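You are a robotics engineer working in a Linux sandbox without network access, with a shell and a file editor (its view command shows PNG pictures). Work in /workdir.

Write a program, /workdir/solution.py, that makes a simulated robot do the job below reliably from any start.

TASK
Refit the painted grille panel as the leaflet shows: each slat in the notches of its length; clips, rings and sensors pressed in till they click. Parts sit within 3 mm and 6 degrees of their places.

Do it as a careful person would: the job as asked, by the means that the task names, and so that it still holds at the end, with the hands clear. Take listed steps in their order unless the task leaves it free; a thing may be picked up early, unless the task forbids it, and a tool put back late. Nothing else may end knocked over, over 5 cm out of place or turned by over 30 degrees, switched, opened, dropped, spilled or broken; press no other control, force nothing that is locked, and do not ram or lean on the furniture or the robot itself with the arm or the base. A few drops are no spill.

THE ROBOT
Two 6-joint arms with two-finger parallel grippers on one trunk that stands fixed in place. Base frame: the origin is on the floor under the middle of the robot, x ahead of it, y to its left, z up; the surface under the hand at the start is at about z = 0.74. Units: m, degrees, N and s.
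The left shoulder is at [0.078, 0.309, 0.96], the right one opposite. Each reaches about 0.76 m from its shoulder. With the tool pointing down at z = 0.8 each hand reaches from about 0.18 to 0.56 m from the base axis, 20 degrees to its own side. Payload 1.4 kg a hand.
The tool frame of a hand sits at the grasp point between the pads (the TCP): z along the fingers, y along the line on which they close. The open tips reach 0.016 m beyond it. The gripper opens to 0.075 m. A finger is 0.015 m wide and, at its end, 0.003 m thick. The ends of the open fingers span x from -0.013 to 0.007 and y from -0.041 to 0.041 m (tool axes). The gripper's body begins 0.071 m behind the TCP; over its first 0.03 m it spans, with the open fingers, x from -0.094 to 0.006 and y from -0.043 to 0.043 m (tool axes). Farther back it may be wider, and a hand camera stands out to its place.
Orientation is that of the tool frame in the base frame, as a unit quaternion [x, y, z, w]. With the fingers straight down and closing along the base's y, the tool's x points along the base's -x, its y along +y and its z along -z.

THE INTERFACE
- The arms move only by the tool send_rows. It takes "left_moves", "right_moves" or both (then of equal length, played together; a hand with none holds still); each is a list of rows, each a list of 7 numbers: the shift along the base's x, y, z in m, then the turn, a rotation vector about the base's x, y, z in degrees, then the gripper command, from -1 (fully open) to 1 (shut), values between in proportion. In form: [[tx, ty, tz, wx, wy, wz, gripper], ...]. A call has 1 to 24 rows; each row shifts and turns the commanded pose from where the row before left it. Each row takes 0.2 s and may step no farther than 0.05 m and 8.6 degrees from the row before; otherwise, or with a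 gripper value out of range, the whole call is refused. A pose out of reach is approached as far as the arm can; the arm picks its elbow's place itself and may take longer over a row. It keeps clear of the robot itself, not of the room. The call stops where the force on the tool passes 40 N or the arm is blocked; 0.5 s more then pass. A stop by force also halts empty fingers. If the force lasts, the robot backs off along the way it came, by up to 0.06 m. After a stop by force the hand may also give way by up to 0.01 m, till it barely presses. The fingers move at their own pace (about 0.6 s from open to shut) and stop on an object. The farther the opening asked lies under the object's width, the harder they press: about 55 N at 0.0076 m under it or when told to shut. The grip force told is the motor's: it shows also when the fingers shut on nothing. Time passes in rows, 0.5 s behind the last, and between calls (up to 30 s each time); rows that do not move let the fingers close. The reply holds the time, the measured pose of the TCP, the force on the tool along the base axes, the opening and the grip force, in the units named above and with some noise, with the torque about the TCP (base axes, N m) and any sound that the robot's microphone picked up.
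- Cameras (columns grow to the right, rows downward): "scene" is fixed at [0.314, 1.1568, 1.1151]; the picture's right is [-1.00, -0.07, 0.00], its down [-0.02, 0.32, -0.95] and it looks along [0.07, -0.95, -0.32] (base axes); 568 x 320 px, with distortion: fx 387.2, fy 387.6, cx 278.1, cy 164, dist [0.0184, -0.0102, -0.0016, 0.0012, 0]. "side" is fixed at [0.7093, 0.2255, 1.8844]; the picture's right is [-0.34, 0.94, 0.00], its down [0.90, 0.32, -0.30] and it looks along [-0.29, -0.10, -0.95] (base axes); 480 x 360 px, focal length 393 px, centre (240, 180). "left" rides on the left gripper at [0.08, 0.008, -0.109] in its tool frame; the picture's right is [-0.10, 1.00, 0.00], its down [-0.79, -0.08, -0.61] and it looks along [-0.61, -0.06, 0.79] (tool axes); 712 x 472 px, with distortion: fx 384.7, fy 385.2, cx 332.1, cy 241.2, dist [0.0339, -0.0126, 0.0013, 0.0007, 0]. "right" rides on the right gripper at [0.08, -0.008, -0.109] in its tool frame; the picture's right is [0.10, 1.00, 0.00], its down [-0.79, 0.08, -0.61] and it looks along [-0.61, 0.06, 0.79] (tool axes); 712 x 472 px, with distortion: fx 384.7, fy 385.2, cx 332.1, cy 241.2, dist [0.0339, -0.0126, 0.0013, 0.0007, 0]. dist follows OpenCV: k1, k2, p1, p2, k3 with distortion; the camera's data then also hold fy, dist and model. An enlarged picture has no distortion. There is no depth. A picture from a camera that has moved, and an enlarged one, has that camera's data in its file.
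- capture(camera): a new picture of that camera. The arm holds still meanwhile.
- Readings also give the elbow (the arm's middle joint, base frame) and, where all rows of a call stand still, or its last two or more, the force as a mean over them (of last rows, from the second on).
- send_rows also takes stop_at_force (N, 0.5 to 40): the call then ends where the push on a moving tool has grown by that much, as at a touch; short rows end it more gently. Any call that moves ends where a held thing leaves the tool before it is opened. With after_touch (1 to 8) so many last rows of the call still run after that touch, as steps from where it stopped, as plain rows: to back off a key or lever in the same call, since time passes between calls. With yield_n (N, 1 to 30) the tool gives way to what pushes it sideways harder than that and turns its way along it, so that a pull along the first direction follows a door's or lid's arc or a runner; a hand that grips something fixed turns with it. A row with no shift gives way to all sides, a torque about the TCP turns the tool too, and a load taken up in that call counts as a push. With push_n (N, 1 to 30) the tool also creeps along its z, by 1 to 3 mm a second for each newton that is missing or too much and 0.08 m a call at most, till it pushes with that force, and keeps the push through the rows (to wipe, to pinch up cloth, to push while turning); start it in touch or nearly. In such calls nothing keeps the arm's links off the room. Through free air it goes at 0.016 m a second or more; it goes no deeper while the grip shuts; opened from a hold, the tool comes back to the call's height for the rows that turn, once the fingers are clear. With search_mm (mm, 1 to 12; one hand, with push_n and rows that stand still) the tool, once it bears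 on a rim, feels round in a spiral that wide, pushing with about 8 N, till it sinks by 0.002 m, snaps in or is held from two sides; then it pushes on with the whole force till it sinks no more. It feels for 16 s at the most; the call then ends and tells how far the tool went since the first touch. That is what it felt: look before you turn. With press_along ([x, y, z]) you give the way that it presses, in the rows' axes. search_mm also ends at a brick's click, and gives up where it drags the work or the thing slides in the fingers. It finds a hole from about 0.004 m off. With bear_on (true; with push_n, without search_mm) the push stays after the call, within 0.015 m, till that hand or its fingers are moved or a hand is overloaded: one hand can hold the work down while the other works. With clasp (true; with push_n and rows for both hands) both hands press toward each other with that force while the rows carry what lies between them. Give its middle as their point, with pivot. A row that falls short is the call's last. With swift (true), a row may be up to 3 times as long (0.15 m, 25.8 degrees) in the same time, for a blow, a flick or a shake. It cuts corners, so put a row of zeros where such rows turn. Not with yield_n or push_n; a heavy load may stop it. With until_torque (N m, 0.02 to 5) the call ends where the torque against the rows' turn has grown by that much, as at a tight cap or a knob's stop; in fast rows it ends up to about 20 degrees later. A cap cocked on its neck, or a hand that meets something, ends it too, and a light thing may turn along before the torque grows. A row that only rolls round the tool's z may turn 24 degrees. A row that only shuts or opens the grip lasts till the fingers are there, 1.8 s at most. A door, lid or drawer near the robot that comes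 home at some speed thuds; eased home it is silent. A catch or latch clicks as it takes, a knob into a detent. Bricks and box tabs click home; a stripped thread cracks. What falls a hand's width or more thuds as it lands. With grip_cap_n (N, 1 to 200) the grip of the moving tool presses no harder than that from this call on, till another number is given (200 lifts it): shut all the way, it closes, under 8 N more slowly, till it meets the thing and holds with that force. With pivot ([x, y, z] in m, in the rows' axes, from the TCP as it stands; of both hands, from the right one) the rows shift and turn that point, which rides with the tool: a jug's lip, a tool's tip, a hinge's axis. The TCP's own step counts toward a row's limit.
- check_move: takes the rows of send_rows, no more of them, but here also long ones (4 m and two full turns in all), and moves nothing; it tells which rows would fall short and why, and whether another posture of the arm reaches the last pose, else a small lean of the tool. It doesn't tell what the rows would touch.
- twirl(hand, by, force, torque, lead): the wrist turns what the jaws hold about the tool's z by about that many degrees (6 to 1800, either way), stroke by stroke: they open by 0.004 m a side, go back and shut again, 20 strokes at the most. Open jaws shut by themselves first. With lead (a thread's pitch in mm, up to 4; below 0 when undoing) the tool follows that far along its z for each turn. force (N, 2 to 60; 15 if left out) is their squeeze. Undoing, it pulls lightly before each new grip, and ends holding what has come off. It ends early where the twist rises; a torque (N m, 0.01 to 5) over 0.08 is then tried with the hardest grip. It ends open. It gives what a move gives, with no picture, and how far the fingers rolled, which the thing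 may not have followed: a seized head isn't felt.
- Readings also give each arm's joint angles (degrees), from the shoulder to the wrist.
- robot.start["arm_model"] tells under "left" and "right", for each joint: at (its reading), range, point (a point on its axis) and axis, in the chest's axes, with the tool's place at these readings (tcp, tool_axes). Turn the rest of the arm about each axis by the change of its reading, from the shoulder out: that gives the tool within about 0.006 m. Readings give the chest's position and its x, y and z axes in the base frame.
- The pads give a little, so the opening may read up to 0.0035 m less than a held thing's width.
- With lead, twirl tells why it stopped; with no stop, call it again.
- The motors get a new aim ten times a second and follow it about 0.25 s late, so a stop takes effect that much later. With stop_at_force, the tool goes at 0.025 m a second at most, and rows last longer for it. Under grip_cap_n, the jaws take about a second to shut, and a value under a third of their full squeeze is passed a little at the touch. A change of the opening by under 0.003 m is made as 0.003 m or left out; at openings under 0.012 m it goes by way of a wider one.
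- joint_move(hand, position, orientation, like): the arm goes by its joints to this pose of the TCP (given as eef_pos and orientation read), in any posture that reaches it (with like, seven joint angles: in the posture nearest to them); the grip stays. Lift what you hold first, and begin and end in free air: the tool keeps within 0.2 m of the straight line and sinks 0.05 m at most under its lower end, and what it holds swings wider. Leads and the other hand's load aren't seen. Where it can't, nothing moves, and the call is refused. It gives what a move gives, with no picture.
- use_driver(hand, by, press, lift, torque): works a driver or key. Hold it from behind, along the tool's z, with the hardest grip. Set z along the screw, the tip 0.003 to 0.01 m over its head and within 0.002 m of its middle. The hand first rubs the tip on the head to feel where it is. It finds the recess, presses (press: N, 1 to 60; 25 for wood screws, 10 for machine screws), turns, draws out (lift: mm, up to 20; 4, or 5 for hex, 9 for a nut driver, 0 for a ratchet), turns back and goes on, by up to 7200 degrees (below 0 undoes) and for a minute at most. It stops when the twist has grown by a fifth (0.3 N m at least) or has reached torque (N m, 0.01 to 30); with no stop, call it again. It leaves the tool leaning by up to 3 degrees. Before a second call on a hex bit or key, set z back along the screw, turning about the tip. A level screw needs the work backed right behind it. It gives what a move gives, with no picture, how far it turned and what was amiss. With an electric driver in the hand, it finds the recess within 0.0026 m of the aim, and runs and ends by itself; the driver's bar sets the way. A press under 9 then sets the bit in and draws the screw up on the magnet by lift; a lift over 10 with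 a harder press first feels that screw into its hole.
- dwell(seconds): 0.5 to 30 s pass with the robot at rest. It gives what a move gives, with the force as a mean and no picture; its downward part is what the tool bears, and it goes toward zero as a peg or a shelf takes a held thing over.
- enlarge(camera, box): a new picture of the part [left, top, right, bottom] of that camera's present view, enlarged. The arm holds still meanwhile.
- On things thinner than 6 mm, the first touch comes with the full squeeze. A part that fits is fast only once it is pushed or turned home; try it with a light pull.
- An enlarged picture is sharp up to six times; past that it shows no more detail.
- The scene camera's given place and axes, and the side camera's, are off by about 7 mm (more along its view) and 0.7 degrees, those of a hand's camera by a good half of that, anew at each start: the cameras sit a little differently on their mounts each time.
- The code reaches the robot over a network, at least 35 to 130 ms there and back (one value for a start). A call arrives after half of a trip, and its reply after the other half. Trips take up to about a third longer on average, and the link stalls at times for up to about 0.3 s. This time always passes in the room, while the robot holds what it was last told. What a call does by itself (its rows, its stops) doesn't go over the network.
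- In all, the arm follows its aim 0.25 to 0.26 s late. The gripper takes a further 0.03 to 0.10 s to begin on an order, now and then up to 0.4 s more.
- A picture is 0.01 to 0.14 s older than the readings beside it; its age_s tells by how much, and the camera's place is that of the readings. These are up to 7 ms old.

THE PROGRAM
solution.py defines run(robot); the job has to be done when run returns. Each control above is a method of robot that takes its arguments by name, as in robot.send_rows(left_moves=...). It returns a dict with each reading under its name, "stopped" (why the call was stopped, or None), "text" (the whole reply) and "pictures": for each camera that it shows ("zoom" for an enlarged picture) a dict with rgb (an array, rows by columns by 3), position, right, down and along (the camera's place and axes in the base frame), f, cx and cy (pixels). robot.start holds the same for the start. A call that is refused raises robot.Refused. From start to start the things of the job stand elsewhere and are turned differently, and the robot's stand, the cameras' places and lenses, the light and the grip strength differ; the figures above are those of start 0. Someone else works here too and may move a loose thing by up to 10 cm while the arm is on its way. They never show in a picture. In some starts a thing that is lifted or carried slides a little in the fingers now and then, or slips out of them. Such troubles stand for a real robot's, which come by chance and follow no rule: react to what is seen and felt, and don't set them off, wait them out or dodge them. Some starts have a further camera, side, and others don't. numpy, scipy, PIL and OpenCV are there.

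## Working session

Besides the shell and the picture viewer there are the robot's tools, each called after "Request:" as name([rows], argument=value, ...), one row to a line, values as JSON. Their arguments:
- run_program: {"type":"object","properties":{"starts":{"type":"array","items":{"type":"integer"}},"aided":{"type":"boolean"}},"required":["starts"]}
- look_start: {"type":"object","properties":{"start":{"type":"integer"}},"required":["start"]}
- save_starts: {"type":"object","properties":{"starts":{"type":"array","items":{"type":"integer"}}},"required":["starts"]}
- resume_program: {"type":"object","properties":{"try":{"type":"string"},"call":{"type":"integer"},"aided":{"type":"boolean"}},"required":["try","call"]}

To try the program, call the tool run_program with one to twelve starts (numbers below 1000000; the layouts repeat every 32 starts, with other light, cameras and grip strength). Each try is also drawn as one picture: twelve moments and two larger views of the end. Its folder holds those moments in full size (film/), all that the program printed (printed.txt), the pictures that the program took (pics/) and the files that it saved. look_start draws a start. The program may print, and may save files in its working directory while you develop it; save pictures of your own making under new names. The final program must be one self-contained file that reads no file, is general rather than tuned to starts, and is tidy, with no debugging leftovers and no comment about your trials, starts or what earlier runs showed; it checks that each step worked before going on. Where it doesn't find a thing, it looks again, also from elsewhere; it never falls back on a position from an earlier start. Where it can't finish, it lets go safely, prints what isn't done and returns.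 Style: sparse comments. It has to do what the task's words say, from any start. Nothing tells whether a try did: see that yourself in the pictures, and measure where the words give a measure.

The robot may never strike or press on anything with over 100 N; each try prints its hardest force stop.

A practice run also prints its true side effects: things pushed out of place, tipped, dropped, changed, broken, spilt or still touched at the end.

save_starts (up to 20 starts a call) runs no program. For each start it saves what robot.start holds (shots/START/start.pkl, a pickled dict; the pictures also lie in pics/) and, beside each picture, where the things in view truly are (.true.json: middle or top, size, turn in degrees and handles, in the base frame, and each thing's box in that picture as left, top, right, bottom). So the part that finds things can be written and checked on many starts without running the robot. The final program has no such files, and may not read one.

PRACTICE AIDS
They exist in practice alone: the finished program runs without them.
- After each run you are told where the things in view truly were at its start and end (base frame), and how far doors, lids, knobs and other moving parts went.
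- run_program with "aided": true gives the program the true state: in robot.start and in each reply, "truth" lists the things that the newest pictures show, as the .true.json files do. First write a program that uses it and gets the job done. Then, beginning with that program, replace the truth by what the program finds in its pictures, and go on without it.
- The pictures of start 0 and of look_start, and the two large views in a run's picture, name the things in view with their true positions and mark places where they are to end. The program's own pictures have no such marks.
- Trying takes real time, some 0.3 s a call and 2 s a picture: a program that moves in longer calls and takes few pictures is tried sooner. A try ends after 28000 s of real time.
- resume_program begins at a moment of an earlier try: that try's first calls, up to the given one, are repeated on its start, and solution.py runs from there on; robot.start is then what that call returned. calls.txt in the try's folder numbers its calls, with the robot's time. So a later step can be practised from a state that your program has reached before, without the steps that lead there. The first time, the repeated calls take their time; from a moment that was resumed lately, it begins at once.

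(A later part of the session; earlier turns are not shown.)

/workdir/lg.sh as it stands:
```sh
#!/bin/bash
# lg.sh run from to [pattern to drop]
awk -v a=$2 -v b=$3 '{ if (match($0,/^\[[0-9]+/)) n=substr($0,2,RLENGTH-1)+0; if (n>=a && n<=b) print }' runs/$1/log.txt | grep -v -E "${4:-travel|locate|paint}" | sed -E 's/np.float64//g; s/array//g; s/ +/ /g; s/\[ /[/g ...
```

```bash
cd /workdir && W=230 ./lg.sh 016_start3207 83 330 'travel|locate|paint|wider' | head -150
```

```text
[91 156s] found [('shortest ', False, 0.86, (0.86, 1.0, 76), [-110.0, -48.0, -25.0], 90), ('shortest ', True, 0.58, (0.58, 1.0, 153, 0.76), [-45.0, -1.0, -4.0], 99), ('shortest ', True, 0.58, (0.58, 1.0, 211, 0.73), [39.0, 11.0, 4
[91 156s] stock [('shortest ', 0.86, -110, -48), ('long slat', 0.83, -222, -126), ('short sla', 0.8, -182, 147), ('shortest ', 0.58, -45, -1), ('side trim', 0.88, -183, 372), ('side trim', 0.77, -146, -339), ('push clip', 0.96, 13
[91 156s] costs [[inf]] 0 0 0
[91 156s] staging left 86 inf 1.2 [-80.0 280.]
[91 156s] staging right 86 inf 1.2 [-80.0 280.]
[91 156s] RESCUE shortest slat [6.5 7.8] [-45.0 -1.0 -4.] -0.16
[91 156s] take left shortest slat cost 6.5 tilt (-12, 16, 93) miss [80.4 61.7 -123.8 -8.9 27.0 72.9]
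[93 172s] spot shortest slat 0.0 moved [0.0 0.0 0.] True
[93 172s] TROUBLE a shortest slat isn't where it was
[93 172s] truth-est [-59.0 -62.8 -21.] z 0.745 tilt 90 est 98.9 yaw 0.1
[101 193s] found [('shortest ', False, 0.77, (0.77, 0.99, 101), [-111.0, -49.0, -25.0], 90), ('short sla', False, 0.6, (0.63, 0.96, 84), [-96.0, -82.0, -19.0], 0), ('shortest ', True, 0.53, (0.53, 1.0, 131, 0.97), [38.0, 10.0, -2.
[101 193s] stock [('long slat', 0.83, -222, -126), ('short sla', 0.8, -182, 147), ('shortest ', 0.77, -111, -49), ('short sla', 0.6, -96, -82), ('side trim', 0.88, -183, 372), ('side trim', 0.77, -146, -339), ('push clip', 0.96, 1
[103 208s] identify [('longest slat', (0.41), (1.0)), ('long slat', (0.38), (1.0)), ('short slat', (0.06), (1.0)), ('shortest slat', (0.04), (1.0))]
[105 213s] identify [('long slat', 0.8, (1.0)), ('short slat', 0.69, (1.0)), ('shortest slat', 0.69, (1.0)), ('longest slat', 0.6, (1.0))]
[105 213s] costs [[0.2]] 0 0 0
[105 213s] take left long slat cost 0.2 tilt (0, 0, -96) miss [52.3 37.6 -92.2 7.4 7.8 -85.5]
[107 218s] spot long slat 0.65 (0.65, 1.0, 82) moved [0.2 -1.3 -0.] True
[107 218s] take left long slat cost 0.2 tilt (0, -1, -95) miss [-1.2 -2.4 -2.3 -0.2 0.3 0.1]
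[112 222s] at part [-0.0 -0.2 1.3 0.1 0.0 -0.2]
[113 223s] gripped 9.6
[115 224s] hold 0.8 50 [0.4 0.2 -0.1 0.1 0.1 -0.2] width 9.6 True
[115 224s] truth-est [2.6 -8.9 0.1] z 0.776 tilt 0 est 1.7 yaw -2.2
[115 224s] put 0.0 (0, 0, -90)
[115 224s] present miss [234.0 108.8 18.1 -4.5 -1.1 4.7]
[117 229s] hold 0.84 24 [-0.1 -0.1 0.0 0.0 -0.0 0.1] width 9.6 True
[117 229s] truth-est [5.4 -15.3 2.] z 0.801 tilt 4 est 4.3 yaw -2.0
[117 229s] present miss [3.9 1.1 -2.8 -0.2 -0.1 -0.1]
[119 236s] ENTERED long slat [-2.5 -0.8 1.8] [-0.6 -1.2 0.5 -0.8 0.0 0.1] [-3.4 -0.4 0.3]
[119 236s] truth-est [6.9 -17.1 2.3] z 0.784 tilt 5 est 5.4 yaw -2.0
[122 251s] HEIGHT long slat -2.1 [-0.1 3.6 -2.0 -0.1 -0.0 0.6] [3.9 -3.2 2.7]
[122 251s] truth-est [6.5 -17.8 3.] z 0.771 tilt 0 est 0.4 yaw -2.5
[129 259s] SITS long slat [(0.54, 107, (1.3)), (0.53, 111, (3.9))] 1.0 [True, True]
[129 259s] truth-est [6.3 -14.0 0.8] z 0.771 tilt 0 est 0.4 yaw -1.9
[131 262s] identify [('short slat', 0.73, (1.0)), ('shortest slat', 0.59, (1.0)), ('longest slat', (0.45), (1.0))]
[131 262s] costs [[0.4]] 0 0 0
[131 262s] take left short slat cost 0.4 tilt (0, 0, -83) miss [-10.8 44.3 -100.5 -6.6 -8.5 -95.]
[133 267s] spot short slat 0.74 (0.74, 1.0, 96) moved [-0.6 -1.4 0.1] True
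[133 267s] take left short slat cost 0.4 tilt (-1, 0, -84) miss [2.0 -3.7 -3.2 0.9 -0.5 -0.8]
[136 270s] at part [-0.7 -0.3 0.0 -0.0 -0.1 -0.2]
[137 271s] gripped 9.4
[139 272s] hold 0.66 51 [0.5 0.1 0.0 -0.2 0.0 -0.5] width 9.4 True
[139 272s] truth-est [10.2 -9.3 -0.7] z 0.775 tilt 0 est 0.8 yaw -1.8
[139 272s] put 0.2 (0, 0, -91)
[139 272s] present miss [179.7 -163.3 17.4 -5.3 -0.2 -6.9]
[141 276s] hold 0.85 21 [-0.4 0.3 0.0 0.0 0.0 0.3] width 9.4 True
[141 276s] truth-est [6.0 -13.4 1.1] z 0.8 tilt 5 est 4.1 yaw -1.8
[141 276s] present miss [0.3 -1.8 -3.1 -0.4 0.2 0.1]
[143 283s] ENTERED short slat [-0.5 1.3 2.9] [1.3 -3.3 1.4 -0.5 -0.1 0.] [-2.7 0.5 -0.5]
[143 283s] truth-est [6.0 -15.2 1.1] z 0.783 tilt 6 est 5.0 yaw -1.9
[146 298s] HEIGHT short slat -0.6 [1.2 2.0 -0.8 0.3 -0.1 0.4] [1.5 -3.5 6.1]
[146 298s] truth-est [5.3 -15.2 1.5] z 0.771 tilt 0 est 0.4 yaw -2.3
[153 309s] SITS short slat [(0.45, 145, (1.3)), (0.48, 146, (3.8))] 1.0 [True, True]
[153 309s] truth-est [7.4 -14.2 0.6] z 0.771 tilt 0 est 0.4 yaw -1.9
[155 314s] identify [('shortest slat', 0.84, (0.95)), ('longest slat', 0.58, (0.91))]
[157 320s] identify [('shortest slat', 0.86, (0.83)), ('longest slat', (0.53), (0.81))]
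[159 324s] identify [('shortest slat', 0.97, (0.96)), ('longest slat', 0.69, (0.92))]
[161 327s] identify [('shortest slat', 0.97, (0.99)), ('longest slat', 0.71, (0.95))]
[161 327s] costs [[inf]] 0 0 0
[161 327s] staging left 102 inf 1.2 [-80.0 260.]
[161 327s] staging right 102 inf 1.2 [-80.0 260.]
[161 327s] RESCUE shortest slat [inf inf] [-111.0 -49.0 -25.] -0.01
[161 327s] TROUBLE a shortest slat lies where it can't be taken
[161 327s] truth-est [6.3 -12.1 0.1] z 0.745 tilt 90 est 91.2 yaw -1.0
[167 338s] found [('shortest ', False, 0.92, (0.92, 1.0, 101), [-111.0, -49.0, -25.0], 90), ('shortest ', True, 0.66, (0.66, 1.0, 114, 0.52), [-45.0, -1.0, -3.0], 98), ('shortest ', True, 0.56, (0.68, 1.0, 82, 0.33), [26.0, -21.0,
[167 338s] stock [('shortest ', 0.56, 26, -21), ('shortest ', 0.53, 0, 7), ('side trim', 0.88, -183, 372), ('side trim', 0.77, -146, -339), ('push clip', 0.96, 133, -184), ('push clip', 0.91, 76, -343), ('push clip', 0.89, -30, -3
[167 338s] costs [[inf]] 0 0 0
[167 338s] staging left 102 inf 1.2 [-80.0 260.]
[167 338s] staging right 102 inf 1.2 [-80.0 260.]
[167 338s] RESCUE shortest slat [inf inf] [26.0 -21.0 5.] -0.01
[167 338s] TROUBLE a shortest slat lies where it can't be taken
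[167 338s] truth-est [-129.8 -44.0 -28.4] z 0.745 tilt 90 est 90.1 yaw -4.9
[174 361s] found [('shortest ', False, 0.92, (0.92, 1.0, 101), [-111.0, -49.0, -25.0], 90), ('shortest ', True, 0.7, (0.7, 1.0, 76, 0.54), [28.0, -21.0, 2.0], 92), ('shortest ', True, 0.52, (0.52, 1.0, 94, 0.57), [44.0, -25.0, -3.
[174 361s] stock [('shortest ', 0.53, 0, 7), ('shortest ', 0.52, 44, -25), ('side trim', 0.88, -183, 372), ('side trim', 0.77, -146, -339), ('push clip', 0.96, 133, -184), ('push clip', 0.91, 76, -343), ('push clip', 0.89, -30, -3
[174 361s] costs [[4.6]] 0 0 0
[174 361s] take left shortest slat cost 4.6 tilt (4, 1, -89) miss [124.2 160.3 -102.8 0.4 -5.3 -163.]
[176 375s] spot shortest slat 0.26 (0.26, 0.99, 56) moved [-10.8 5.8 0.2] True
[176 375s] TROUBLE a shortest slat isn't where it was
[176 375s] truth-est [-103.6 -71.3 -38.5] z 0.745 tilt 90 est 8.6 yaw -1.6
[182 385s] found [('shortest ', False, 0.93, (0.93, 1.0, 101), [-111.0, -49.0, -25.0], 90), ('shortest ', True, 0.64, (0.67, 1.0, 86, 0.46), [21.0, 26.0, 10.0], 91), ('shortest ', True, 0.53, (0.53, 1.0, 97, 0.69), [5.0, 3.0, 12.0
[182 385s] stock [('shortest ', 0.56, -111, -49), ('shortest ', 0.52, 44, -25), ('side trim', 0.88, -183, 372), ('side trim', 0.77, -146, -339), ('push clip', 0.96, 133, -184), ('push clip', 0.91, 76, -343), ('push clip', 0.89, -3
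[182 385s] costs [[7.8]] 0 0 0
[182 385s] take left shortest slat cost 7.8 tilt (2, 18, -88) miss [154.8 126.8 -123.7 26.3 -4.9 -160.5]
[185 401s] spot shortest slat 0.33 (0.33, 1.0, 36) moved [-4.3 14.7 1.] True
[185 401s] TROUBLE a shortest slat isn't where it was
[185 401s] truth-est [-148.3 -41.2 -20.] z 0.745 tilt 90 est 7.4 yaw -2.0
[191 411s] found [('shortest ', False, 0.92, (0.92, 1.0, 101), [-111.0, -49.0, -25.0], 90), ('shortest ', True, 0.73, (0.73, 1.0, 80, 0.63), [40.0, 53.0, 1.0], 10), ('shortest ', True, 0.68, (0.82, 1.0, 92, 0.33), [-3.0, 3.0, 7.0]
[191 411s] stock [('shortest ', 0.73, 40, 53), ('shortest ', 0.68, -3, 3), ('side trim', 0.88, -183, 372), ('side trim', 0.77, -146, -339), ('push clip', 0.96, 133, -184), ('push clip', 0.91, 76, -343), ('push clip', 0.89, -30, -3
[191 411s] costs [[7.2]] 0 0 0
[191 411s] take left shortest slat cost 7.2 tilt (3, 15, -89) miss [152.7 181.1 -121.5 20.7 -7.0 -161.9]
[193 426s] spot shortest slat 0.46 (0.46, 1.0, 51) moved [-3.3 -10.3 -0.4] True
[193 426s] take left shortest slat cost 8.7 tilt (21, -1, -85) miss [7.1 10.3 3.0 -18.7 14.9 0.1]
[195 428s] spot shortest slat 0.43 (0.43, 1.0, 105) moved [-1.9 -0.9 -0.] True
[195 428s] take left shortest slat cost 7.7 tilt (-21, 9, 98) miss [8.5 -92.8 -1.7 -8.8 -64.0 -164.2]
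[198 435s] spot shortest slat 0.6 (0.6, 1.0, 38) moved [3.3 -38.5 -1.9] True
[198 435s] take left shortest slat cost 7.5 tilt (33, -9, -79) miss [5.5 50.1 2.8 -17.2 -82.7 -158.1]
[201 442s] spot shortest slat 0.0 moved [0.0 0.0 0.] True
[201 442s] TROUBLE a shortest slat isn't where it was
[201 442s] truth-est [-141.2 -68.5 -24.2] z 0.745 tilt 90 est 9.6 yaw -4.9
[208 457s] found [('shortest ', True, 0.61, (0.61, 1.0, 186, 1.0), [39.0, 10.0, 1.0], 5), ('long slat', False, 0.47, (0.78, 0.82, 37), [81.0, -45.0, -25.0], 90), ('shortest ', True, 0.4, (0.4, 1.0, 143, 0.9), [3.0, 4.0, 12.0], 85)
[208 457s] stock [('shortest ', 0.54, -3, 3), ('long slat', 0.47, 81, -45), ('side trim', 0.88, -183, 372), ('side trim', 0.77, -146, -339), ('push clip', 0.96, 133, -184), ('push clip', 0.91, 76, -343), ('push clip', 0.89, -30, -
[241 517s] stock [('shortest ', 0.54, -3, 3), ('long slat', 0.53, -99, -110), ('side trim', 0.92, -184, 369), ('side trim', 0.85, -149, -339), ('push clip', 0.93, 131, -186), ('push clip', 0.92, -31, -331), ('push clip', 0.9, 76, 
[241 517s] costs [[inf]] 0 0 0
[241 517s] staging left 104 inf 1.2 [-80.0 260.]
[241 517s] staging right 104 inf 1.2 [-80.0 260.]
[241 517s] RESCUE shortest slat [12.3 12.4] [-3.0 3.0 7.] 0.1
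[241 517s] take left shortest slat cost 12.3 tilt (0, 24, -90) miss [319.8 -410.8 -170.2 30.3 -6.9 -139.1]
[244 532s] spot shortest slat 0.54 (0.54, 1.0, 31) moved [0.2 9.7 -0.1] True
[244 532s] take left shortest slat cost 12.3 tilt (0, 24, -90) miss [1.4 12.1 -2.5 -0.1 -0.1 0.1]
[247 535s] at part [-0.5 -0.7 -0.3 0.2 0.2 -0.2]
[248 536s] gripped 9.6
[250 538s] TROUBLE a shortest slat wasn't gripped
[250 538s] truth-est [-100.6 -77.5 -30.5] z 0.745 tilt 90 est 83.6 yaw 0.0
[257 551s] found [('shortest ', True, 0.8, (0.8, 1.0, 93, 0.67), [25.0, 16.0, 6.0], 88), ('shortest ', True, 0.66, (0.66, 1.0, 137, 0.72), [-45.0, 0.0, -3.0], 101), ('shortest ', True, 0.59, (0.59, 1.0, 149, 0.56), [-2.0, -4.0, 7.
[257 551s] stock [('shortest ', 0.59, -2, -4), ('long slat', 0.53, -99, -110), ('side trim', 0.92, -184, 369), ('side trim', 0.85, -149, -339), ('push clip', 0.93, 131, -186), ('push clip', 0.92, -31, -331), ('push clip', 0.9, 76,
[257 551s] costs [[inf]] 0 0 0
[257 551s] staging left 104 inf 1.2 [-80.0 260.]
[257 551s] staging right 104 inf 1.2 [-80.0 260.]
[257 551s] RESCUE shortest slat [12.5 12.3] [-2.0 -4.0 7.] 0.1
[257 551s] take right shortest slat cost 12.3 tilt (8, -24, 94) miss [326.3 551.2 -172.8 -28.0 -12.1 141.8]
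[261 570s] spot shortest slat 0.6 (0.6, 1.0, 39) moved [0.1 -1.4 -0.1] True
[261 570s] take right shortest slat cost 11.5 tilt (8, -24, 94) miss [3.3 -0.5 1.7 -0.1 0.2 0.4]
[266 575s] at part [0.5 -0.6 0.6 0.0 0.2 -0.]
[267 576s] gripped 9.9
[270 580s] TROUBLE a shortest slat wasn't gripped
[270 580s] truth-est [-101.4 -59.0 -30.3] z 0.745 tilt 90 est 83.5 yaw -0.1
[277 598s] found [('shortest ', True, 0.78, (0.78, 1.0, 84, 0.51), [25.0, -18.0, 6.0], 87), ('shortest ', True, 0.7, (0.7, 1.0, 128, 0.54), [-2.0, 6.0, 7.0], 85), ('shortest ', True, 0.64, (0.64, 1.0, 173, 0.89), [40.0, 11.0, 4.0]
[277 598s] stock [('shortest ', 0.7, -2, 6), ('short sla', 0.58, -97, -95), ('side trim', 0.92, -184, 369), ('side trim', 0.85, -149, -339), ('push clip', 0.93, 131, -186), ('push clip', 0.92, -31, -331), ('push clip', 0.9, 76, -3
[277 598s] costs [[inf]] 0 0 0
[277 598s] staging left 103 inf 1.2 [-80.0 260.]
[277 598s] staging right 103 inf 1.2 [-80.0 260.]
[277 598s] RESCUE shortest slat [12.4 12.8] [-2.0 6.0 7.] 0.09
[277 598s] take left shortest slat cost 12.4 tilt (-11, -24, 85) miss [61.0 74.0 -115.5 -32.8 -7.0 64.1]
[279 610s] spot shortest slat 0.75 (0.75, 1.0, 37) moved [0.2 -2.0 0.] True
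[279 610s] take left shortest slat cost 12.4 tilt (-11, -24, 85) miss [2.5 -0.7 -1.2 -0.4 -0.0 0.4]
[281 613s] at part [0.5 -0.0 0.3 0.0 -0.0 -0.4]
[282 614s] gripped 9.6
[284 616s] TROUBLE a shortest slat wasn't gripped
[284 616s] truth-est [-101.5 -68.8 -30.1] z 0.745 tilt 90 est 84.3 yaw -0.0
[292 635s] found [('shortest ', True, 0.66, (0.66, 1.0, 138, 0.75), [-45.0, 0.0, -3.0], 100), ('shortest ', True, 0.63, (0.63, 1.0, 201, 0.84), [41.0, 11.0, 4.0], 10), ('shortest ', True, 0.61, (0.61, 1.0, 107, 0.65), [25.0, -18.0
[292 635s] stock [('shortest ', 0.59, 29, 41), ('short sla', 0.58, -97, -95), ('side trim', 0.92, -184, 369), ('side trim', 0.85, -149, -339), ('push clip', 0.93, 131, -186), ('push clip', 0.92, -31, -331), ('push clip', 0.9, 76, 
[292 635s] costs [[inf]] 0 0 0
[292 635s] staging left 103 inf 1.2 [-80.0 260.]
[292 635s] staging right 103 inf 1.2 [-80.0 260.]
[292 635s] RESCUE shortest slat [2.1 inf] [29.0 41.0 14.] -0.15
[292 635s] take left shortest slat cost 2.1 tilt (-24, 0, 91) miss [104.1 129.4 -100.1 -29.4 20.2 67.1]
[294 646s] spot shortest slat 0.65 (0.68, 0.95, 21) moved [0.7 -60.3 -0.5] True
[294 646s] take left shortest slat cost 4.4 tilt (-24, 0, 90) miss [1.3 -85.5 -5.3 -0.6 0.8 -0.5]
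[296 647s] spot shortest slat 0.47 (0.47, 1.0, 44) moved [-0.2 12.1 0.1] True
[296 647s] take left shortest slat cost 4.4 tilt (-24, 0, 90) miss [1.0 12.8 2.5 0.0 0.0 0.6]
[301 652s] at part [0.6 -1.0 1.1 0.1 -0.0 -0.2]
```

View /workdir/runs/016_start3207/film.png

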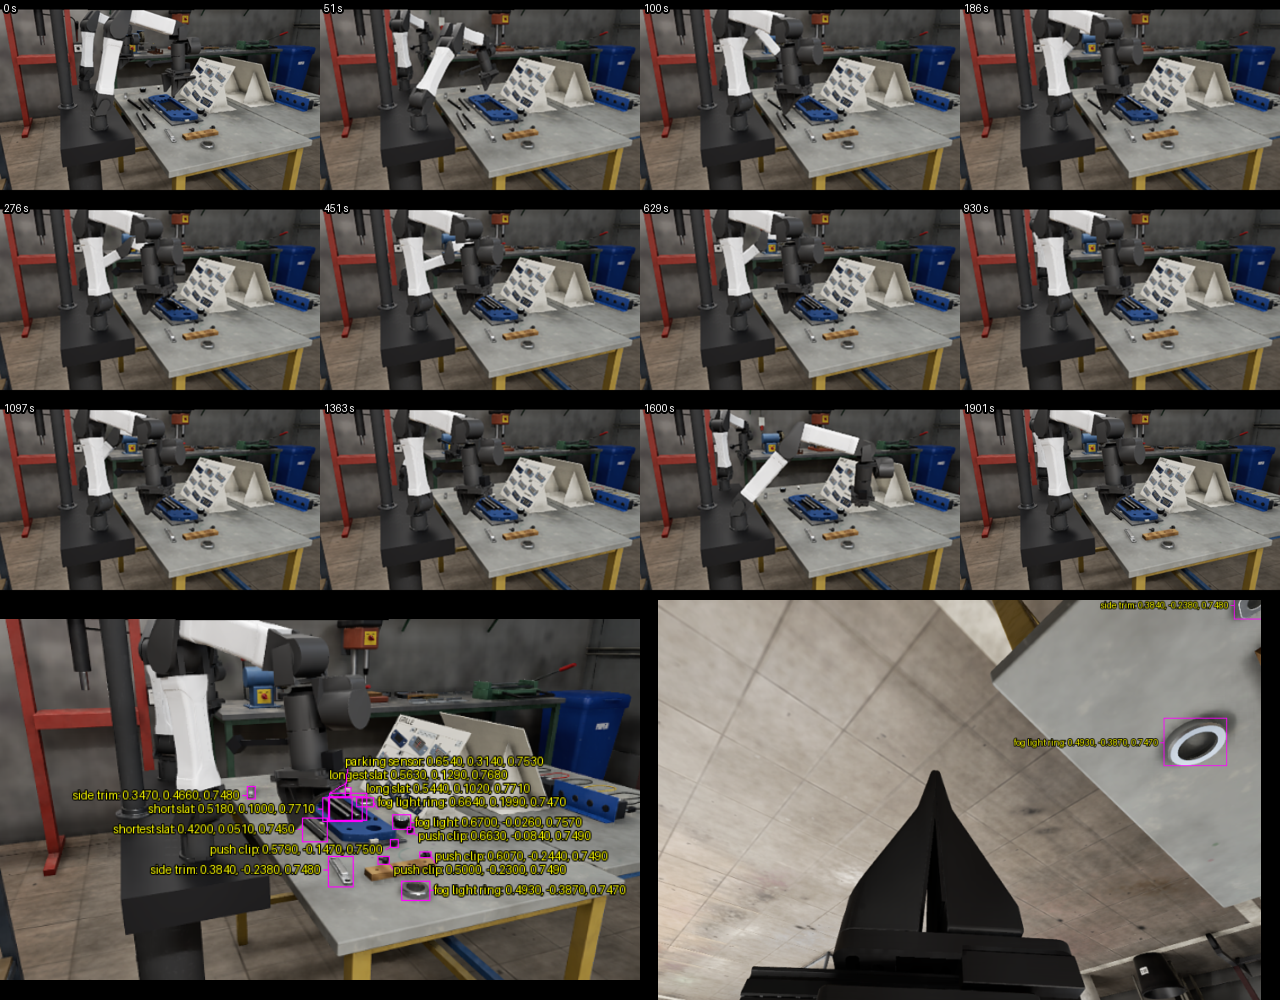

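```bash
cd /workdir && W=170 ./lg.sh 016_start3207 301 900 'travel|locate|paint|wider|stock|staging|costs|truth' | head -120; tail -22 runs/016_start3207/log.txt | cut -c1-200 | grep -v -E 'travel|locate'
```

```text
[301 652s] at part [0.6 -1.0 1.1 0.1 -0.0 -0.2]
[302 653s] gripped 0.0
[304 655s] TROUBLE a shortest slat wasn't gripped
[312 674s] found [('shortest ', True, 0.57, (0.57, 1.0, 106, 0.8), [35.0, -22.0, -1.0], 107), ('shortest ', True, 0.37, (0.44, 0.7, 173, 0.54), [181.0, -38.0, -11.0], 19)
[312 674s] RESCUE shortest slat [inf inf] [34.0 17.0 3.] -0.22
[312 674s] TROUBLE a shortest slat lies where it can't be taken
[318 693s] found [('shortest ', False, 0.69, (0.83, 1.0, 66), [-111.0, -50.0, -25.0], 90), ('shortest ', True, 0.62, (0.64, 0.95, 80, 0.73), [33.0, 49.0, -3.0], 97), ('sh
[353 762s] identify [('longest slat', (0.08), (0.82)), ('shortest slat', (0.05), (0.93))]
[353 762s] TROUBLE a shortest slat isn't where it was
[360 777s] found [('long slat', False, 0.66, (0.75, 0.88, 67), [-112.0, -36.0, -25.0], 90), ('shortest ', True, 0.45, (0.45, 1.0, 127, 0.72), [33.0, 34.0, 5.0], 96), ('sh
[401 861s] found [('shortest ', True, 0.78, (0.78, 1.0, 133, 0.53), [-111.0, -50.0, -25.0], 96), ('shortest ', True, 0.64, (0.64, 1.0, 124, 0.69), [-45.0, 1.0, -4.0], 99)
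[408 886s] found [('shortest ', True, 0.47, (0.53, 0.8, 221, 0.82), [78.0, 113.0, 13.0], 17), ('shortest ', True, 0.45, (0.54, 0.7, 179, 0.75), [33.0, 47.0, 7.0], 97)]
[416 915s] found [('shortest ', False, 0.86, (0.86, 1.0, 97), [-111.0, -50.0, -25.0], 90)]
[416 915s] RESCUE shortest slat [12.5 12.8] [-2.0 7.0 7.] 0.08
[416 915s] take left shortest slat cost 12.5 tilt (-19, 24, -81) miss [313.1 -336.6 -172.0 37.6 19.1 -134.]
[419 935s] spot shortest slat 0.83 (0.83, 1.0, 20) moved [0.1 -9.4 0.] True
[419 935s] take left shortest slat cost 12.5 tilt (-19, 24, -82) miss [0.0 -83.4 -1.1 -0.2 -0.8 -0.6]
[421 937s] spot shortest slat 0.72 (0.72, 1.0, 36) moved [0.1 4.7 -0.1] True
[421 937s] take left shortest slat cost 12.5 tilt (-19, 24, -81) miss [-1.6 80.1 0.6 0.2 -0.0 0.3]
[423 940s] spot shortest slat 0.78 (0.78, 1.0, 19) moved [-0.1 -4.8 0.] True
[423 940s] take left shortest slat cost 12.5 tilt (-19, 24, -82) miss [0.2 -81.4 -0.2 -0.3 0.4 -0.7]
[425 942s] spot shortest slat 0.81 (0.81, 1.0, 34) moved [0.1 8.9 -0.1] True
[425 942s] TROUBLE a shortest slat can't be reached as planned
[425 942s] RESCUE shortest slat [12.5 12.8] [-2.0 7.0 7.] 0.09
[425 942s] take left shortest slat cost 12.5 tilt (-19, 24, -81) miss [0.8 85.7 -1.3 0.2 0.0 0.7]
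[427 946s] spot shortest slat 0.69 (0.69, 1.0, 18) moved [-0.1 -8.8 0.] True
[427 946s] take left shortest slat cost 15.6 tilt (-19, 24, -82) miss [0.2 -86.5 -0.4 -0.4 -0.1 -0.6]
[429 948s] spot shortest slat 0.83 (0.83, 1.0, 29) moved [0.1 14.5 -0.1] True
[429 948s] take left shortest slat cost 12.5 tilt (-19, 24, -81) miss [1.0 92.0 0.2 0.4 0.0 0.9]
[431 951s] spot shortest slat 0.0 moved [0.0 0.0 0.] True
[431 951s] TROUBLE a shortest slat isn't where it was
[438 965s] found [('shortest ', True, 0.58, (0.58, 1.0, 133, 0.77), [32.0, 46.0, 7.0], 93)]
[484 1062s] found [('shortest ', True, 0.8, (0.8, 1.0, 209, 0.86), [-111.0, -50.0, -25.0], 96), ('shortest ', True, 0.65, (0.65, 1.0, 108, 0.5), [-2.0, 13.0, 7.0], 86), (
[486 1073s] identify [('longest slat', (0.43), (0.99)), ('shortest slat', (0.36), (1.0))]
[486 1073s] take right longest slat cost 4.2 tilt (35, -8, 97) miss [251.6 390.1 -188.6 3.6 -39.2 143.5]
[489 1084s] spot longest slat 0.0 (0.71, 0.01, 171) moved [-6.0 2.5 1.5] True
[489 1084s] TROUBLE a longest slat isn't where it was
[496 1100s] found [('shortest ', True, 0.69, (0.69, 1.0, 175, 0.64), [-110.0, -49.0, -20.0], 95), ('shortest ', True, 0.65, (0.65, 1.0, 143, 0.75), [-45.0, -0.0, -3.0], 1
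[498 1113s] identify [('longest slat', (0.43), (1.0)), ('shortest slat', (0.33), (0.99))]
[498 1113s] take left longest slat cost 7.6 tilt (46, 16, -106) miss [13.1 62.0 -101.7 -23.1 -52.4 -93.3]
[500 1118s] spot longest slat 0.32 (0.46, 0.68, 98) moved [-1.0 8.0 -2.7] True
[500 1118s] TROUBLE a longest slat isn't where it was
[507 1132s] found [('shortest ', True, 0.65, (0.65, 1.0, 134, 0.58), [83.0, 13.0, -14.0], 18), ('shortest ', True, 0.55, (0.55, 1.0, 126, 0.76), [33.0, 48.0, 5.0], 98)]
[507 1132s] RESCUE shortest slat [inf inf] [83.0 13.0 -14.] 0.95
[507 1132s] TROUBLE a shortest slat lies where it can't be taken
[513 1152s] found [('shortest ', True, 0.66, (0.66, 1.0, 143, 0.75), [-45.0, -0.0, -3.0], 101), ('longest s', False, 0.58, (0.58, 1.0, 69), [-97.0, -91.0, -19.0], 0), ('s
[515 1165s] identify [('shortest slat', (0.4), (1.0)), ('longest slat', (0.38), (1.0))]
[517 1171s] identify [('shortest slat', (0.15), (0.94)), ('longest slat', (0.14), (0.96))]
[517 1171s] TROUBLE a longest slat isn't where it was
[524 1186s] found [('shortest ', True, 0.63, (0.63, 1.0, 147, 0.75), [-45.0, -0.0, -3.0], 101), ('long slat', False, 0.58, (0.58, 1.0, 66), [-96.0, -98.0, -19.0], 0), ('s
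[566 1269s] found [('short sla', False, 0.74, (0.88, 0.99, 55), [-110.0, -56.0, -25.0], 90), ('shortest ', True, 0.65, (0.66, 0.95, 125, 0.7), [-45.0, 0.0, -4.0], 95), ('
[572 1294s] found [('shortest ', True, 0.58, (0.58, 1.0, 159, 0.63), [32.0, 47.0, -0.0], 94), ('shortest ', True, 0.39, (0.39, 1.0, 124, 0.83), [-98.0, -42.0, -6.0], 4)]
[580 1321s] found [('shortest ', True, 0.73, (0.88, 1.0, 108, 0.34), [-2.0, 2.0, 7.0], 86), ('shortest ', False, 0.64, (0.78, 1.0, 59), [-112.0, -50.0, -25.0], 90), ('sho
[582 1337s] identify [('longest slat', (0.12), (0.93)), ('shortest slat', (0.02), (0.96))]
[582 1337s] TROUBLE a long slat isn't where it was
[589 1351s] found [('shortest ', True, 0.73, (0.73, 1.0, 94, 0.53), [-2.0, 3.0, 7.0], 83), ('shortest ', True, 0.67, (0.67, 1.0, 181, 0.64), [-111.0, -50.0, -21.0], 95), 
[634 1448s] found [('longest s', False, 0.86, (0.93, 1.0, 72), [-112.0, -31.0, -25.0], 90), ('shortest ', True, 0.72, (0.72, 1.0, 140, 0.68), [-45.0, 1.0, -4.0], 97), ('s
[641 1474s] found [('shortest ', True, 0.47, (0.55, 0.74, 182, 0.73), [32.0, 47.0, 8.0], 97)]
[644 1492s] SHORT None
[649 1502s] found [('shortest ', False, 0.87, (0.87, 1.0, 97), [-111.0, -50.0, -25.0], 90), ('shortest ', True, 0.39, (0.47, 0.68, 233, 0.98), [-96.0, -126.0, 0.0], 11)]
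[651 1514s] identify [('shortest slat', 0.9, (1.0)), ('longest slat', 0.58, (1.0))]
[651 1514s] RESCUE shortest slat [5.2 5.4] [-111.0 -49.0 -25.] -0.0
[651 1514s] take left shortest slat cost 5.2 tilt (0, 0, -88) miss [218.7 -390.5 -186.5 -0.2 2.6 -141.7]
[654 1525s] spot shortest slat 0.33 (0.47, 0.7, 90) moved [-0.4 0.2 -0.2] True
[654 1525s] TROUBLE a shortest slat isn't where it was
[661 1539s] found [('shortest ', True, 0.6, (0.6, 1.0, 156, 0.56), [-2.0, 5.0, 7.0], 84), ('shortest ', True, 0.49, (0.49, 1.0, 144, 0.93), [33.0, 16.0, 4.0], 100)]
[703 1631s] found [('shortest ', True, 0.68, (0.78, 1.0, 52, 0.37), [12.0, -1.0, 3.0], 93), ('shortest ', True, 0.62, (0.62, 1.0, 164, 0.83), [-45.0, 1.0, -4.0], 98), ('s
[704 1647s] SHORT None
[708 1656s] SHORT None
[712 1662s] found [('shortest ', True, 0.45, (0.51, 0.77, 133, 0.65), [33.0, 47.0, -3.0], 93)]
[720 1691s] found [('long slat', False, 0.61, (0.63, 1.0, 57), [-111.0, -63.0, -25.0], 90)]
[720 1691s] RESCUE shortest slat [9.4 inf] [12.0 -1.0 3.] -0.05
[720 1691s] take left shortest slat cost 9.4 tilt (9, 0, -91) miss [344.5 -335.2 -169.4 -4.3 -9.4 -144.6]
[723 1709s] spot shortest slat 0.3 (0.3, 1.0, 30) moved [1.9 32.0 -1.4] True
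[723 1709s] TROUBLE a shortest slat isn't where it was
[730 1723s] found [('shortest ', True, 0.63, (0.63, 1.0, 128, 0.77), [33.0, 49.0, 6.0], 95)]
[772 1815s] found [('shortest ', True, 0.53, (0.53, 1.0, 151, 0.87), [40.0, 51.0, -0.0], 88), ('shortest ', False, 0.49, (0.66, 0.75, 99), [-111.0, -50.0, -25.0], 90), ('
[780 1846s] found [('shortest ', True, 0.59, (0.62, 0.93, 96, 0.66), [34.0, 13.0, 4.0], 101), ('short sla', False, 0.36, (0.36, 1.0, 98), [-91.0, 35.0, -19.0], 0)]
[788 1874s] found [('shortest ', False, 0.8, (0.8, 1.0, 97), [-111.0, -50.0, -24.0], 90), ('shortest ', True, 0.36, (0.38, 0.92, 157, 0.67), [-25.0, -9.0, 18.0], 97), ('s
[788 1874s] RESCUE shortest slat [6.9 inf] [40.0 51.0 -0.] 0.04
[788 1874s] take left shortest slat cost 6.9 tilt (51, 0, -89) miss [372.2 -267.2 -172.4 -20.3 -59.8 -130.8]
[791 1895s] spot shortest slat 0.14 (0.35, 0.41, 52) moved [-1.2 1.5 3.1] True
[791 1895s] TROUBLE a shortest slat isn't where it was
[791 1895s] Traceback (most recent call last):
 File "solution.py", line 2558, in run
 job.fit_family(SLATS)
 ~~~~~~~~~~~~~~^^^^^^^
 File "solution.py", line 2392, in fit_family
 raise Trouble(f"a {family[0].name if len(family) == 1 else 'slat'} can't be found or fitted")
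<run_path>.Trouble: a slat can't be found or fitted

[788 1874s] found [('shortest ', False, 0.8, (0.8, 1.0, 97), [-111.0, -50.0, -24.0], 90), ('shortest ', True, 0.36, (0.38, 0.92, 157, 0.67), [-25.0, -9.0, 18.0], 97), ('shortest ', True, 0.36, (0.43, 
[788 1874s] stock [('longest s', 0.47, -86, -62), ('shortest ', 0.42, 40, 51), ('side trim', 0.91, -185, 368), ('side trim', 0.87, -147, -340), ('push clip', 0.98, 132, -185), ('push clip', 0.9, 48, -
[788 1874s] costs [[inf]] 0 0 0
[788 1874s] staging left 101 inf 1.2 [-80. 260.]
[788 1874s] staging right 101 inf 1.2 [-80. 260.]
[788 1874s] RESCUE shortest slat [6.9 inf] [40. 51. -0.] 0.04
[788 1874s] take left shortest slat cost 6.9 tilt (51, 0, -89) miss [ 372.2 -267.2 -172.4  -20.3  -59.8 -130.8]
[791 1895s] spot shortest slat 0.14 (0.35, 0.41, 52) moved [-1.2  1.5  3.1] True
[791 1895s] TROUBLE a shortest slat isn't where it was
[791 1895s]     truth-est [-142.4 -115.3  -21.9] z 0.745 tilt 90 est 87.1 yaw -0.8
[791 1895s] Traceback (most recent call last):
  File "solution.py", line 2558, in run
    job.fit_family(SLATS)
    ~~~~~~~~~~~~~~^^^^^^^
  File "solution.py", line 2392, in fit_family
    raise Trouble(f"a {family[0].name if len(family) == 1 else 'slat'} can't be found or fitted")
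<run_path>.Trouble: a slat can't be found or fitted
```

```bash
cd /workdir && cat src/d_search.py
```

```text
# ---------------------------------------------------------------- finding things

def blueness(rgb):
    rgb = rgb.astype(np.float32)
    return np.clip(((rgb[..., 2] - rgb[..., 0]) / (rgb.mean(-1) + 20) - 0.1) / 0.25, 0, 1)


class Overhead:
    """A view redrawn as from straight above, on level planes. Columns run along x, rows along y."""

    def __init__(self, view, low, high, step):
        self.view, self.low, self.step = view, np.array(low), step
        self.x, self.y = np.meshgrid(*(np.arange(a, b, step, dtype=np.float32) for a, b in zip(low, high)))

    def layer(self, z):
        uv = self.view.project(np.dstack([self.x, self.y, np.full_like(self.x, z)])).astype(np.float32)
        return cv2.remap(self.view.rgb, uv, None, cv2.INTER_LINEAR, borderMode=cv2.BORDER_REPLICATE), self.view.sees(uv)


def sharpness(view, cameras, points, margin=20):
    """How well a camera like that of view would show level things at points from each pose, from 0 to 0.75."""
    local = apply(inv(cameras), points)
    uv = view.project(apply(view.T, local))
    rays = points - cameras[:, None, :3, 3]
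    detail = view.f[0] * MM * -rays[..., 2] / (rays ** 2).sum(-1)
    seen = view.inside(uv, margin) & view.sees(uv) & (local[..., 2] > 0.05)
    return (np.minimum(detail ** 2, 0.75) * seen).astype(np.float32)


def sight_panel(view, turns):
    """Where the panel is by its paint alone, and the share of the paint that shows there."""
    top = Overhead(view, (-0.45, -0.6), (0.45, 0.6), 4 * MM)
    rgb, seen = top.layer(0)
    paint = (blueness(rgb) - 0.4) * seen
    u, v = np.meshgrid(span(236, 4), span(236, 4))
    found = []
    for a in turns:
        x, y = u * np.cos(a) + v * np.sin(a), np.abs(v * np.cos(a) - u * np.sin(a))
        face = (np.abs(x) < 75) & (y < np.minimum(220, 231 + 0.55 * x)) & ((np.abs(x) > 53) | (y > 98 + x / 4)) & (np.hypot(x - 22, y - 181) > 21)
        match = cv2.filter2D(paint.astype(np.float32), -1, face / (0.6 * face.sum()), borderType=cv2.BORDER_CONSTANT)
        k = match.argmax()
        found.append((match.flat[k], shift(top.x.flat[k], top.y.flat[k]) @ spin(a)))
    return max(found, key=lambda item: item[0])


def fit_fingers(views, width):
    """The camera's true pose in the tool frame, from views that are placed in that frame."""
    hand, view = hand_shape(width), views[0]
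    offsets = grid(span(14 * MM, 0.7 * MM), span(14 * MM, 0.7 * MM), span(8 * MM, 4 * MM)) @ view.T[:3, :3].T
    poses = shift(*offsets.T)
    start = poses[edge_scores(view, hand, np.eye(4), poses).argmax()]
    fit = refine(views, hand, start, [5 * MM] * 3 + [0.25 * DEG] * 3, view.eye, rounds=((6, 3), (5, 2), (3, 1), (3, 0.6)), anchor=np.eye(4))
    return inv(fit.T) @ view.T, fit.score


def find_leaflet(view):
    steps = grid(span(0.1, 4 * MM), span(0.2, 5 * MM), [0], [0], [0], span(8 * DEG, 2 * DEG))
    others, fits = [(PANEL, np.eye(4))], []
    for yaw in (-17 * DEG, 0, 17 * DEG):
        T = shift(0.2, 0, TABLE) @ spin(yaw)
        poses = nudged(T, steps, T[:3, 3])
        T = poses[edge_scores(view, LEAFLET, T, poses, others, 3).argmax()]
        fits.append(refine([view], LEAFLET, T, (0.02, 0.02, 0.001, 0.002, 0.03, 0.1), T[:3, 3], others, ((8, 4), (5, 2), (3, 1))))
    best = max(fits, key=lambda fit: fit.score * (fit.count > 25))
    return best.T if best.score > 0.5 and best.count > 25 else None


class Evidence:
    """What several views show on level planes over a patch of table or panel: edges by direction, and tones."""

    STEP, LEVELS, RIM = 2 * MM, np.array([6, 11, 15, 21, 26]) * MM, 66
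    DARK, LIGHT, WHITE, WOOD = 8, 9, 10, 11

    def __init__(self, views, low, high, ground, fixtures):
        self.low, self.ground = np.array(low), ground
        self.cells = np.ceil((np.array(high) - low) / self.STEP / 4).astype(int) * 4
        sums = np.zeros((len(self.LEVELS), 13, *self.cells), np.uint16)
        coarse = self.low + self.STEP * (4 * grid(*(np.arange(n // 4) for n in self.cells)) + 1.5)
        coarse = np.c_[coarse, np.full(len(coarse), ground + 14 * MM)]
        scene = Scene(fixtures)
        for view in views:
            weight = 30 * sharpness(view, view.T[None], coarse, 3)[0]
            lit = np.nonzero(weight > 2)[0]
            if len(lit):
                weight[lit] *= scene.cast(view.eye, unit(coarse[lit] - view.eye))[0] > np.linalg.norm(coarse[lit] - view.eye, axis=1)
                self.gather(view, (weight * (weight > 2)).astype(np.uint16).reshape(self.cells // 4).repeat(4, 0).repeat(4, 1), sums)
        self.maps = np.zeros((len(self.LEVELS), 12, *(self.cells + 2 * self.RIM)), np.uint8)
        for level, layer in enumerate(sums):
            self.maps[level, :, self.RIM:-self.RIM, self.RIM:-self.RIM] = layer[:12] * (255 / np.maximum(layer[12], 1)).astype(np.float32)

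    def gather(self, view, weights, sums):
        i, j = np.nonzero(weights)
        points = np.c_[self.low + self.STEP * np.c_[i, j], np.full(len(i), self.ground + 14 * MM)]
        flow = [(view.project(points + step) - view.project(points)).astype(np.float32) for step in MM * np.eye(3)[:2]]
        index = [map_index((np.cos(a) * flow[0] + np.sin(a) * flow[1])[:, ::-1] * (-1, 1), np.zeros(1)) for a in np.arange(8) * np.pi / 8]
        for level, height in enumerate(self.LEVELS):
            points[:, 2] = self.ground + height
            uv = view.project(points)
            u, v = np.clip(uv + 0.5, 0, view.size - 1).astype(np.int32).T
            rgb = view.rgb[v, u].astype(np.float32)
            dark, wood = view.darkness(rgb), (rgb[:, 0] > 1.6 * rgb[:, 2] + 8) & (rgb[:, 0] > 0.6 * view.grey)
            layers = [edge_maps(view, 2)[k, v, u] / np.float32(255) for k in index] + [dark, (1 - dark) * (1 - blueness(rgb)), view.whiteness(rgb), wood, 1]
            weight = 8 * weights[i, j] * view.sees(uv)
            for channel, layer in enumerate(layers):
                sums[level, channel][i, j] += (layer * weight).astype(np.uint16)

    def spots(self, kind, rest, count):
        """The poses at which a part that rests like this suits the evidence best."""
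        x, y, z, direction, channel = template(kind, rest, self.ground == TABLE).T
        levels = np.abs(z[:, None] - self.LEVELS).argmin(1)
        best, best_yaw = np.zeros(self.cells, np.uint16), np.zeros(self.cells, np.float32)
        for yaw in yaws_of(kind, rest):
            channels = np.where(channel < 0, np.round((direction + yaw) * 8 / np.pi) % 8, channel).astype(int)
            i, j = np.round(apply(spin(yaw), np.c_[x, y, z])[:, :2] / self.STEP).astype(int).T + self.RIM
            total = np.zeros(self.cells, np.uint16)
            for level, k, a, b in zip(levels, channels, i, j):
                total += self.maps[level, k, a:a + self.cells[0], b:b + self.cells[1]]
            best_yaw[total > best] = yaw
            best = np.maximum(best, total)
        found = []
        while len(found) < count and best.max() > 0.45 * 255 * len(x):
            cell = np.array(np.unravel_index(best.argmax(), best.shape))
            T = shift(*(self.low + self.STEP * cell), self.ground) @ spin(best_yaw[tuple(cell)]) @ kind.rests[rest]
            found.append((best.max() / 255 / len(x), T))
            taken = cv2.convexHull(np.round((apply(T, kind.shape.hull)[:, :2] - self.low) / self.STEP).astype(np.int32)[:, ::-1].copy())
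            cv2.fillConvexPoly(best, taken, 0)
            cv2.polylines(best, [taken], True, 0, 5)
        return found

    def blocks(self):
        """Wooden things on the table, as boxes."""
        wood = cv2.morphologyEx((self.maps[2, self.WOOD] > 110).astype(np.uint8), cv2.MORPH_OPEN, np.ones((5, 5), np.uint8))
        found = []
        for contour in cv2.findContours(wood, cv2.RETR_EXTERNAL, cv2.CHAIN_APPROX_SIMPLE)[0]:
            if cv2.contourArea(contour) > 200:
                s = Shape()
                s.prism((self.low + self.STEP * (cv2.boxPoints(cv2.minAreaRect(contour))[:, ::-1] - self.RIM)) / MM, -30, -8)
                found.append((s.done(), np.eye(4)))
        return found


def yaws_of(kind, rest):
    if kind.round:
        return [0.0] if abs(kind.rests[rest][2, 2]) > 0.99 else np.arange(16) * np.pi / 8
    return np.arange(0, 180 if abs(kind.rests[rest][2, 2]) > 0.99 else 360, 2 if kind in SLATS else 3) * DEG


@functools.lru_cache(None)
def template(kind, rest, on_table):
    """A resting part from above: x, y, height, and an edge's direction or else the channel of a tone."""
    T = kind.rests[rest]
    above = View({"rgb": np.zeros((400, 400, 3)), "f": 1400, "cx": 200, "cy": 200}, shift(0, 0, 1) @ turn(0, np.pi))
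    points, tangents, _ = outline(above, kind.shape, T)
    level = (np.abs(tangents[:, 2]) < 0.5) & (points[:, 2] > 3 * MM)
    rows = [thinned(np.c_[points, np.arctan2(tangents[:, 1], tangents[:, 0]), np.full(len(points), -1)][level], 48)]
    size = np.abs(apply(T, kind.shape.hull)).max(0) + 7 * MM
    points = grid(span(size[0], 1.5 * MM), span(size[1], 1.5 * MM), [10 * MM])
    rays, scene = unit(points - above.eye), Scene([(kind.shape, T)])
    depth, tone, _ = scene.cast(above.eye, rays, -1.5 * MM)
    beside = (scene.cast(above.eye, rays, 4 * MM)[2] < 0) & (scene.cast(above.eye, rays, 7 * MM)[2] == 0)
    points[:, 2] = np.where(np.isfinite(depth), 1 - depth, 10 * MM)
    light = (beside, Evidence.LIGHT, 14) if on_table else (tone == CHROME, Evidence.LIGHT, 20)
    for where, channel, count in ((tone == DARK, Evidence.DARK, 24 if on_table else 10), (tone == WHITE, Evidence.WHITE, 24), light):
        rows.append(thinned(np.c_[points, np.zeros(len(points)), np.full(len(points), channel)][where], count))
    return np.vstack(rows)


def thinned(rows, count):
    """So many rows whose points lie far apart."""
    chosen, apart = [], np.ones(len(rows))
    for _ in range(min(count, len(rows))):
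        chosen.append(apart.argmax())
        apart = np.minimum(apart, np.linalg.norm(rows[:, :2] - rows[chosen[-1], :2], axis=1))
    return rows[chosen]


def fit_resting(view, kind, T, others, reach=6 * MM, rise=1.5 * MM, any_way=True):
    """A part that rests about at T, fitted to a view and scored. A round one that lies may point any way."""
    middle = apply(T, kind.shape.middle)
    axes = spin(0 if kind.round else heading(T[:3, 0]))[:3, :3]
    across = span(reach, max(1.2 * MM, reach / 12))
    grazing = angle_between(view.eye - middle, UP) > 55 * DEG
    offsets = grid(across if kind.round else [0], across, span(3 * MM * grazing, 1.5 * MM)) @ axes.T
    lying = kind.round and abs(T[2, 2]) < 0.99
    fits = []
    for yaw in np.arange(8 if lying and any_way else 1) * np.pi / 4:
        start = moved(T, np.r_[0, 0, 0, 0, 0, yaw], middle)
        turns = span(16 * DEG, 8 * DEG) if lying else [0] if kind.round else span(reach / 0.12, 0.7 * DEG)
        poses = nudged(start, np.array([np.r_[offset, 0, 0, a] for offset in offsets for a in turns]), middle)
        scores = edge_scores(view, kind.shape, start, poses, others)
        if not kind.round:
            start = poses[scores.argmax()]
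            along = span((8 if kind in SLATS else 2) * reach, MM)
            poses = start @ shift(along)
            scores = edge_scores(view, kind.shape, start, poses, others) - 0.5 * np.abs(along)
        fits.append((scores.max(), poses[scores.argmax()]))
    best = Part(kind, T, 0.0)
    for _, start in sorted(fits, key=lambda item: -item[0])[:3]:
        level = 4 * DEG if lying else 0.4 * DEG
        fit = refine([view], kind.shape, start, (4 * MM, 4 * MM, rise, level, level, 10 * DEG), None, others)
        like, sight = likeness(view, kind.shape, fit.T, others)
        if fit.score * like > best.score:
            best.T, best.score, best.sight, best.edges = fit.T, fit.score * like, sight, fit.score
            best.dev = (round(fit.score, 2), round(float(like), 2), fit.count)  # dev
    return best


def overlap(a, b):
    outlines = [cv2.convexHull(part.corners[:, :2].astype(np.float32) * 1000) for part in (a, b)]
    return cv2.intersectConvexConvex(*outlines)[0] / min(map(cv2.contourArea, outlines))


def find_parts(views, evidence, families, others, fallen=()):
    """All parts of these families that the views may show on the table. Fallen kinds may lie in any way."""
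    jobs = []
    for family in families:
        kind = family[(len(family) - 1) // 2]
        for rest in range(len(kind.rests) if kind in fallen else 1):
            for rough, T in evidence.spots(kind, rest, 3 * len(family) * len(kind.seats) + 2):
                if (np.abs(T[:2, 3]) < PANEL.hull[:, :2].max(0)).all():
                    continue
                corners = apply(T, kind.shape.hull)
                merits = np.array([np.sqrt(sharpness(view, view.T[None], corners, 6)[0]).mean() for view in views])
                jobs += [(k, family, T, rough) for k in np.argsort(-merits)[:2] if merits[k] > 0.7 * merits.max() > 0]
    found = []
    for k, family, T, rough in sorted(jobs, key=lambda job: job[0]):
        part = max((fit_resting(views[k], kind, T, others) for kind in family), key=lambda part: part.score)
        ray = part.middle - views[k].eye
        part.T = shift(*ray * (evidence.ground - part.corners[:, 2].min()) / ray[2]) @ part.T
        part.rough, part.view = rough, k  # dev
        part.score *= min(part.sight + 0.15, 1)
        found.append(part)
    return [part for part in found if part.score > 0.35]


def distinct(parts):
    """The surest of parts that would lie in each other, the surest first."""
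    kept = []
    for part in sorted(parts, key=lambda part: -part.score):
        if all(overlap(part, other) < 0.3 or (part.astray or other.astray) and part.kind.width != other.kind.width for other in kept):
            kept.append(part)
    return kept


def along_rays(kind, T, eye):
    """Poses that look like T from eye, but lie higher, lower or aslant."""
    heights = np.arange(-30, 25, 3) * MM
    ends = apply(T, kind.ends)
    rays = (ends - eye) / (ends - eye)[:, 2:]
    if kind.round:
        height, a, b = grid(heights, span(30 * DEG, 15 * DEG), span(30 * DEG, 15 * DEG)).T
        steps = np.c_[np.outer(height, rays.mean(0)), a, b, 0 * a]
    else:
        lifted = ends + grid(heights, heights)[..., None] * rays
        steps = np.c_[lifted.mean(1) - ends.mean(0), np.cross(T[:3, 0], unit(lifted[:, 0] - lifted[:, 1]))]
    return nudged(T, steps, ends.mean(0))


def find_astray(views, kind, around, seats, others):
    """Parts that lie on the panel or on other things: sought in each view alone, then moved along its rays till all agree."""
    relief = Relief(others)

    def likeliest(T, poses):
        scores = sum(edge_scores(view, kind.shape, T, poses) for view in views)
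        return scores.max(), poses[scores.argmax()]

    def rests(T, play):
        points = apply(T, kind.shape.points)
        buried = np.mean(relief.height(points) > points[:, 2] + play) > 0.2
        return not buried and (relief.height(points, 3) - points[:, 2]).max() > -play and relief.height(points, 2).max() > TABLE

    guesses = []
    for view in views:
        evidence = Evidence([view], around[:2] - 0.16, around[:2] + 0.16, 0.0, others[:1])
        for rest in range(len(kind.rests)):
            for _, T in evidence.spots(kind, rest, 10):
                score, T = likeliest(T, along_rays(kind, T, view.eye))
                guesses.append((score, T) if kind.round else likeliest(T, T @ shift(span(90 * MM, MM))))
    guesses = [T for _, T in sorted(guesses, key=lambda guess: -guess[0]) if rests(T, 6 * MM)]
    found = []
    for T in seats + [raised(seat, kind.entry / 2) for seat in seats] + guesses[:16]:
        cov = scatter(T, [3 * MM] * 3 + [8 * DEG] * 3 if kind.round else [4 * MM, 3 * MM, 3 * MM, 5 * DEG, 2 * DEG, 1.5 * DEG])
        fit = pin_down(views, kind.shape, T, cov, apply(T, kind.shape.middle), others, 0.7)
        if fit.count > 40 and (rests(fit.T, 3.5 * MM) or any(kind.apart(fit.T, seat) < kind.entry / 2 for seat in seats)):
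            like, sight = np.median([likeness(view, kind.shape, fit.T, others) for view in views], 0)
            likely = 0.85 if fit.T[2, 2] < -0.5 else 1
            found.append(Part(kind, fit.T, likely * fit.score * np.sqrt(like) * min(sight + 0.5, 1), astray=True))
            found[-1].dev = (round(fit.score, 2), round(float(like), 2), fit.count, round(float(sight), 2))  # dev
    return [part for part in found if part.score > 0.35]
```

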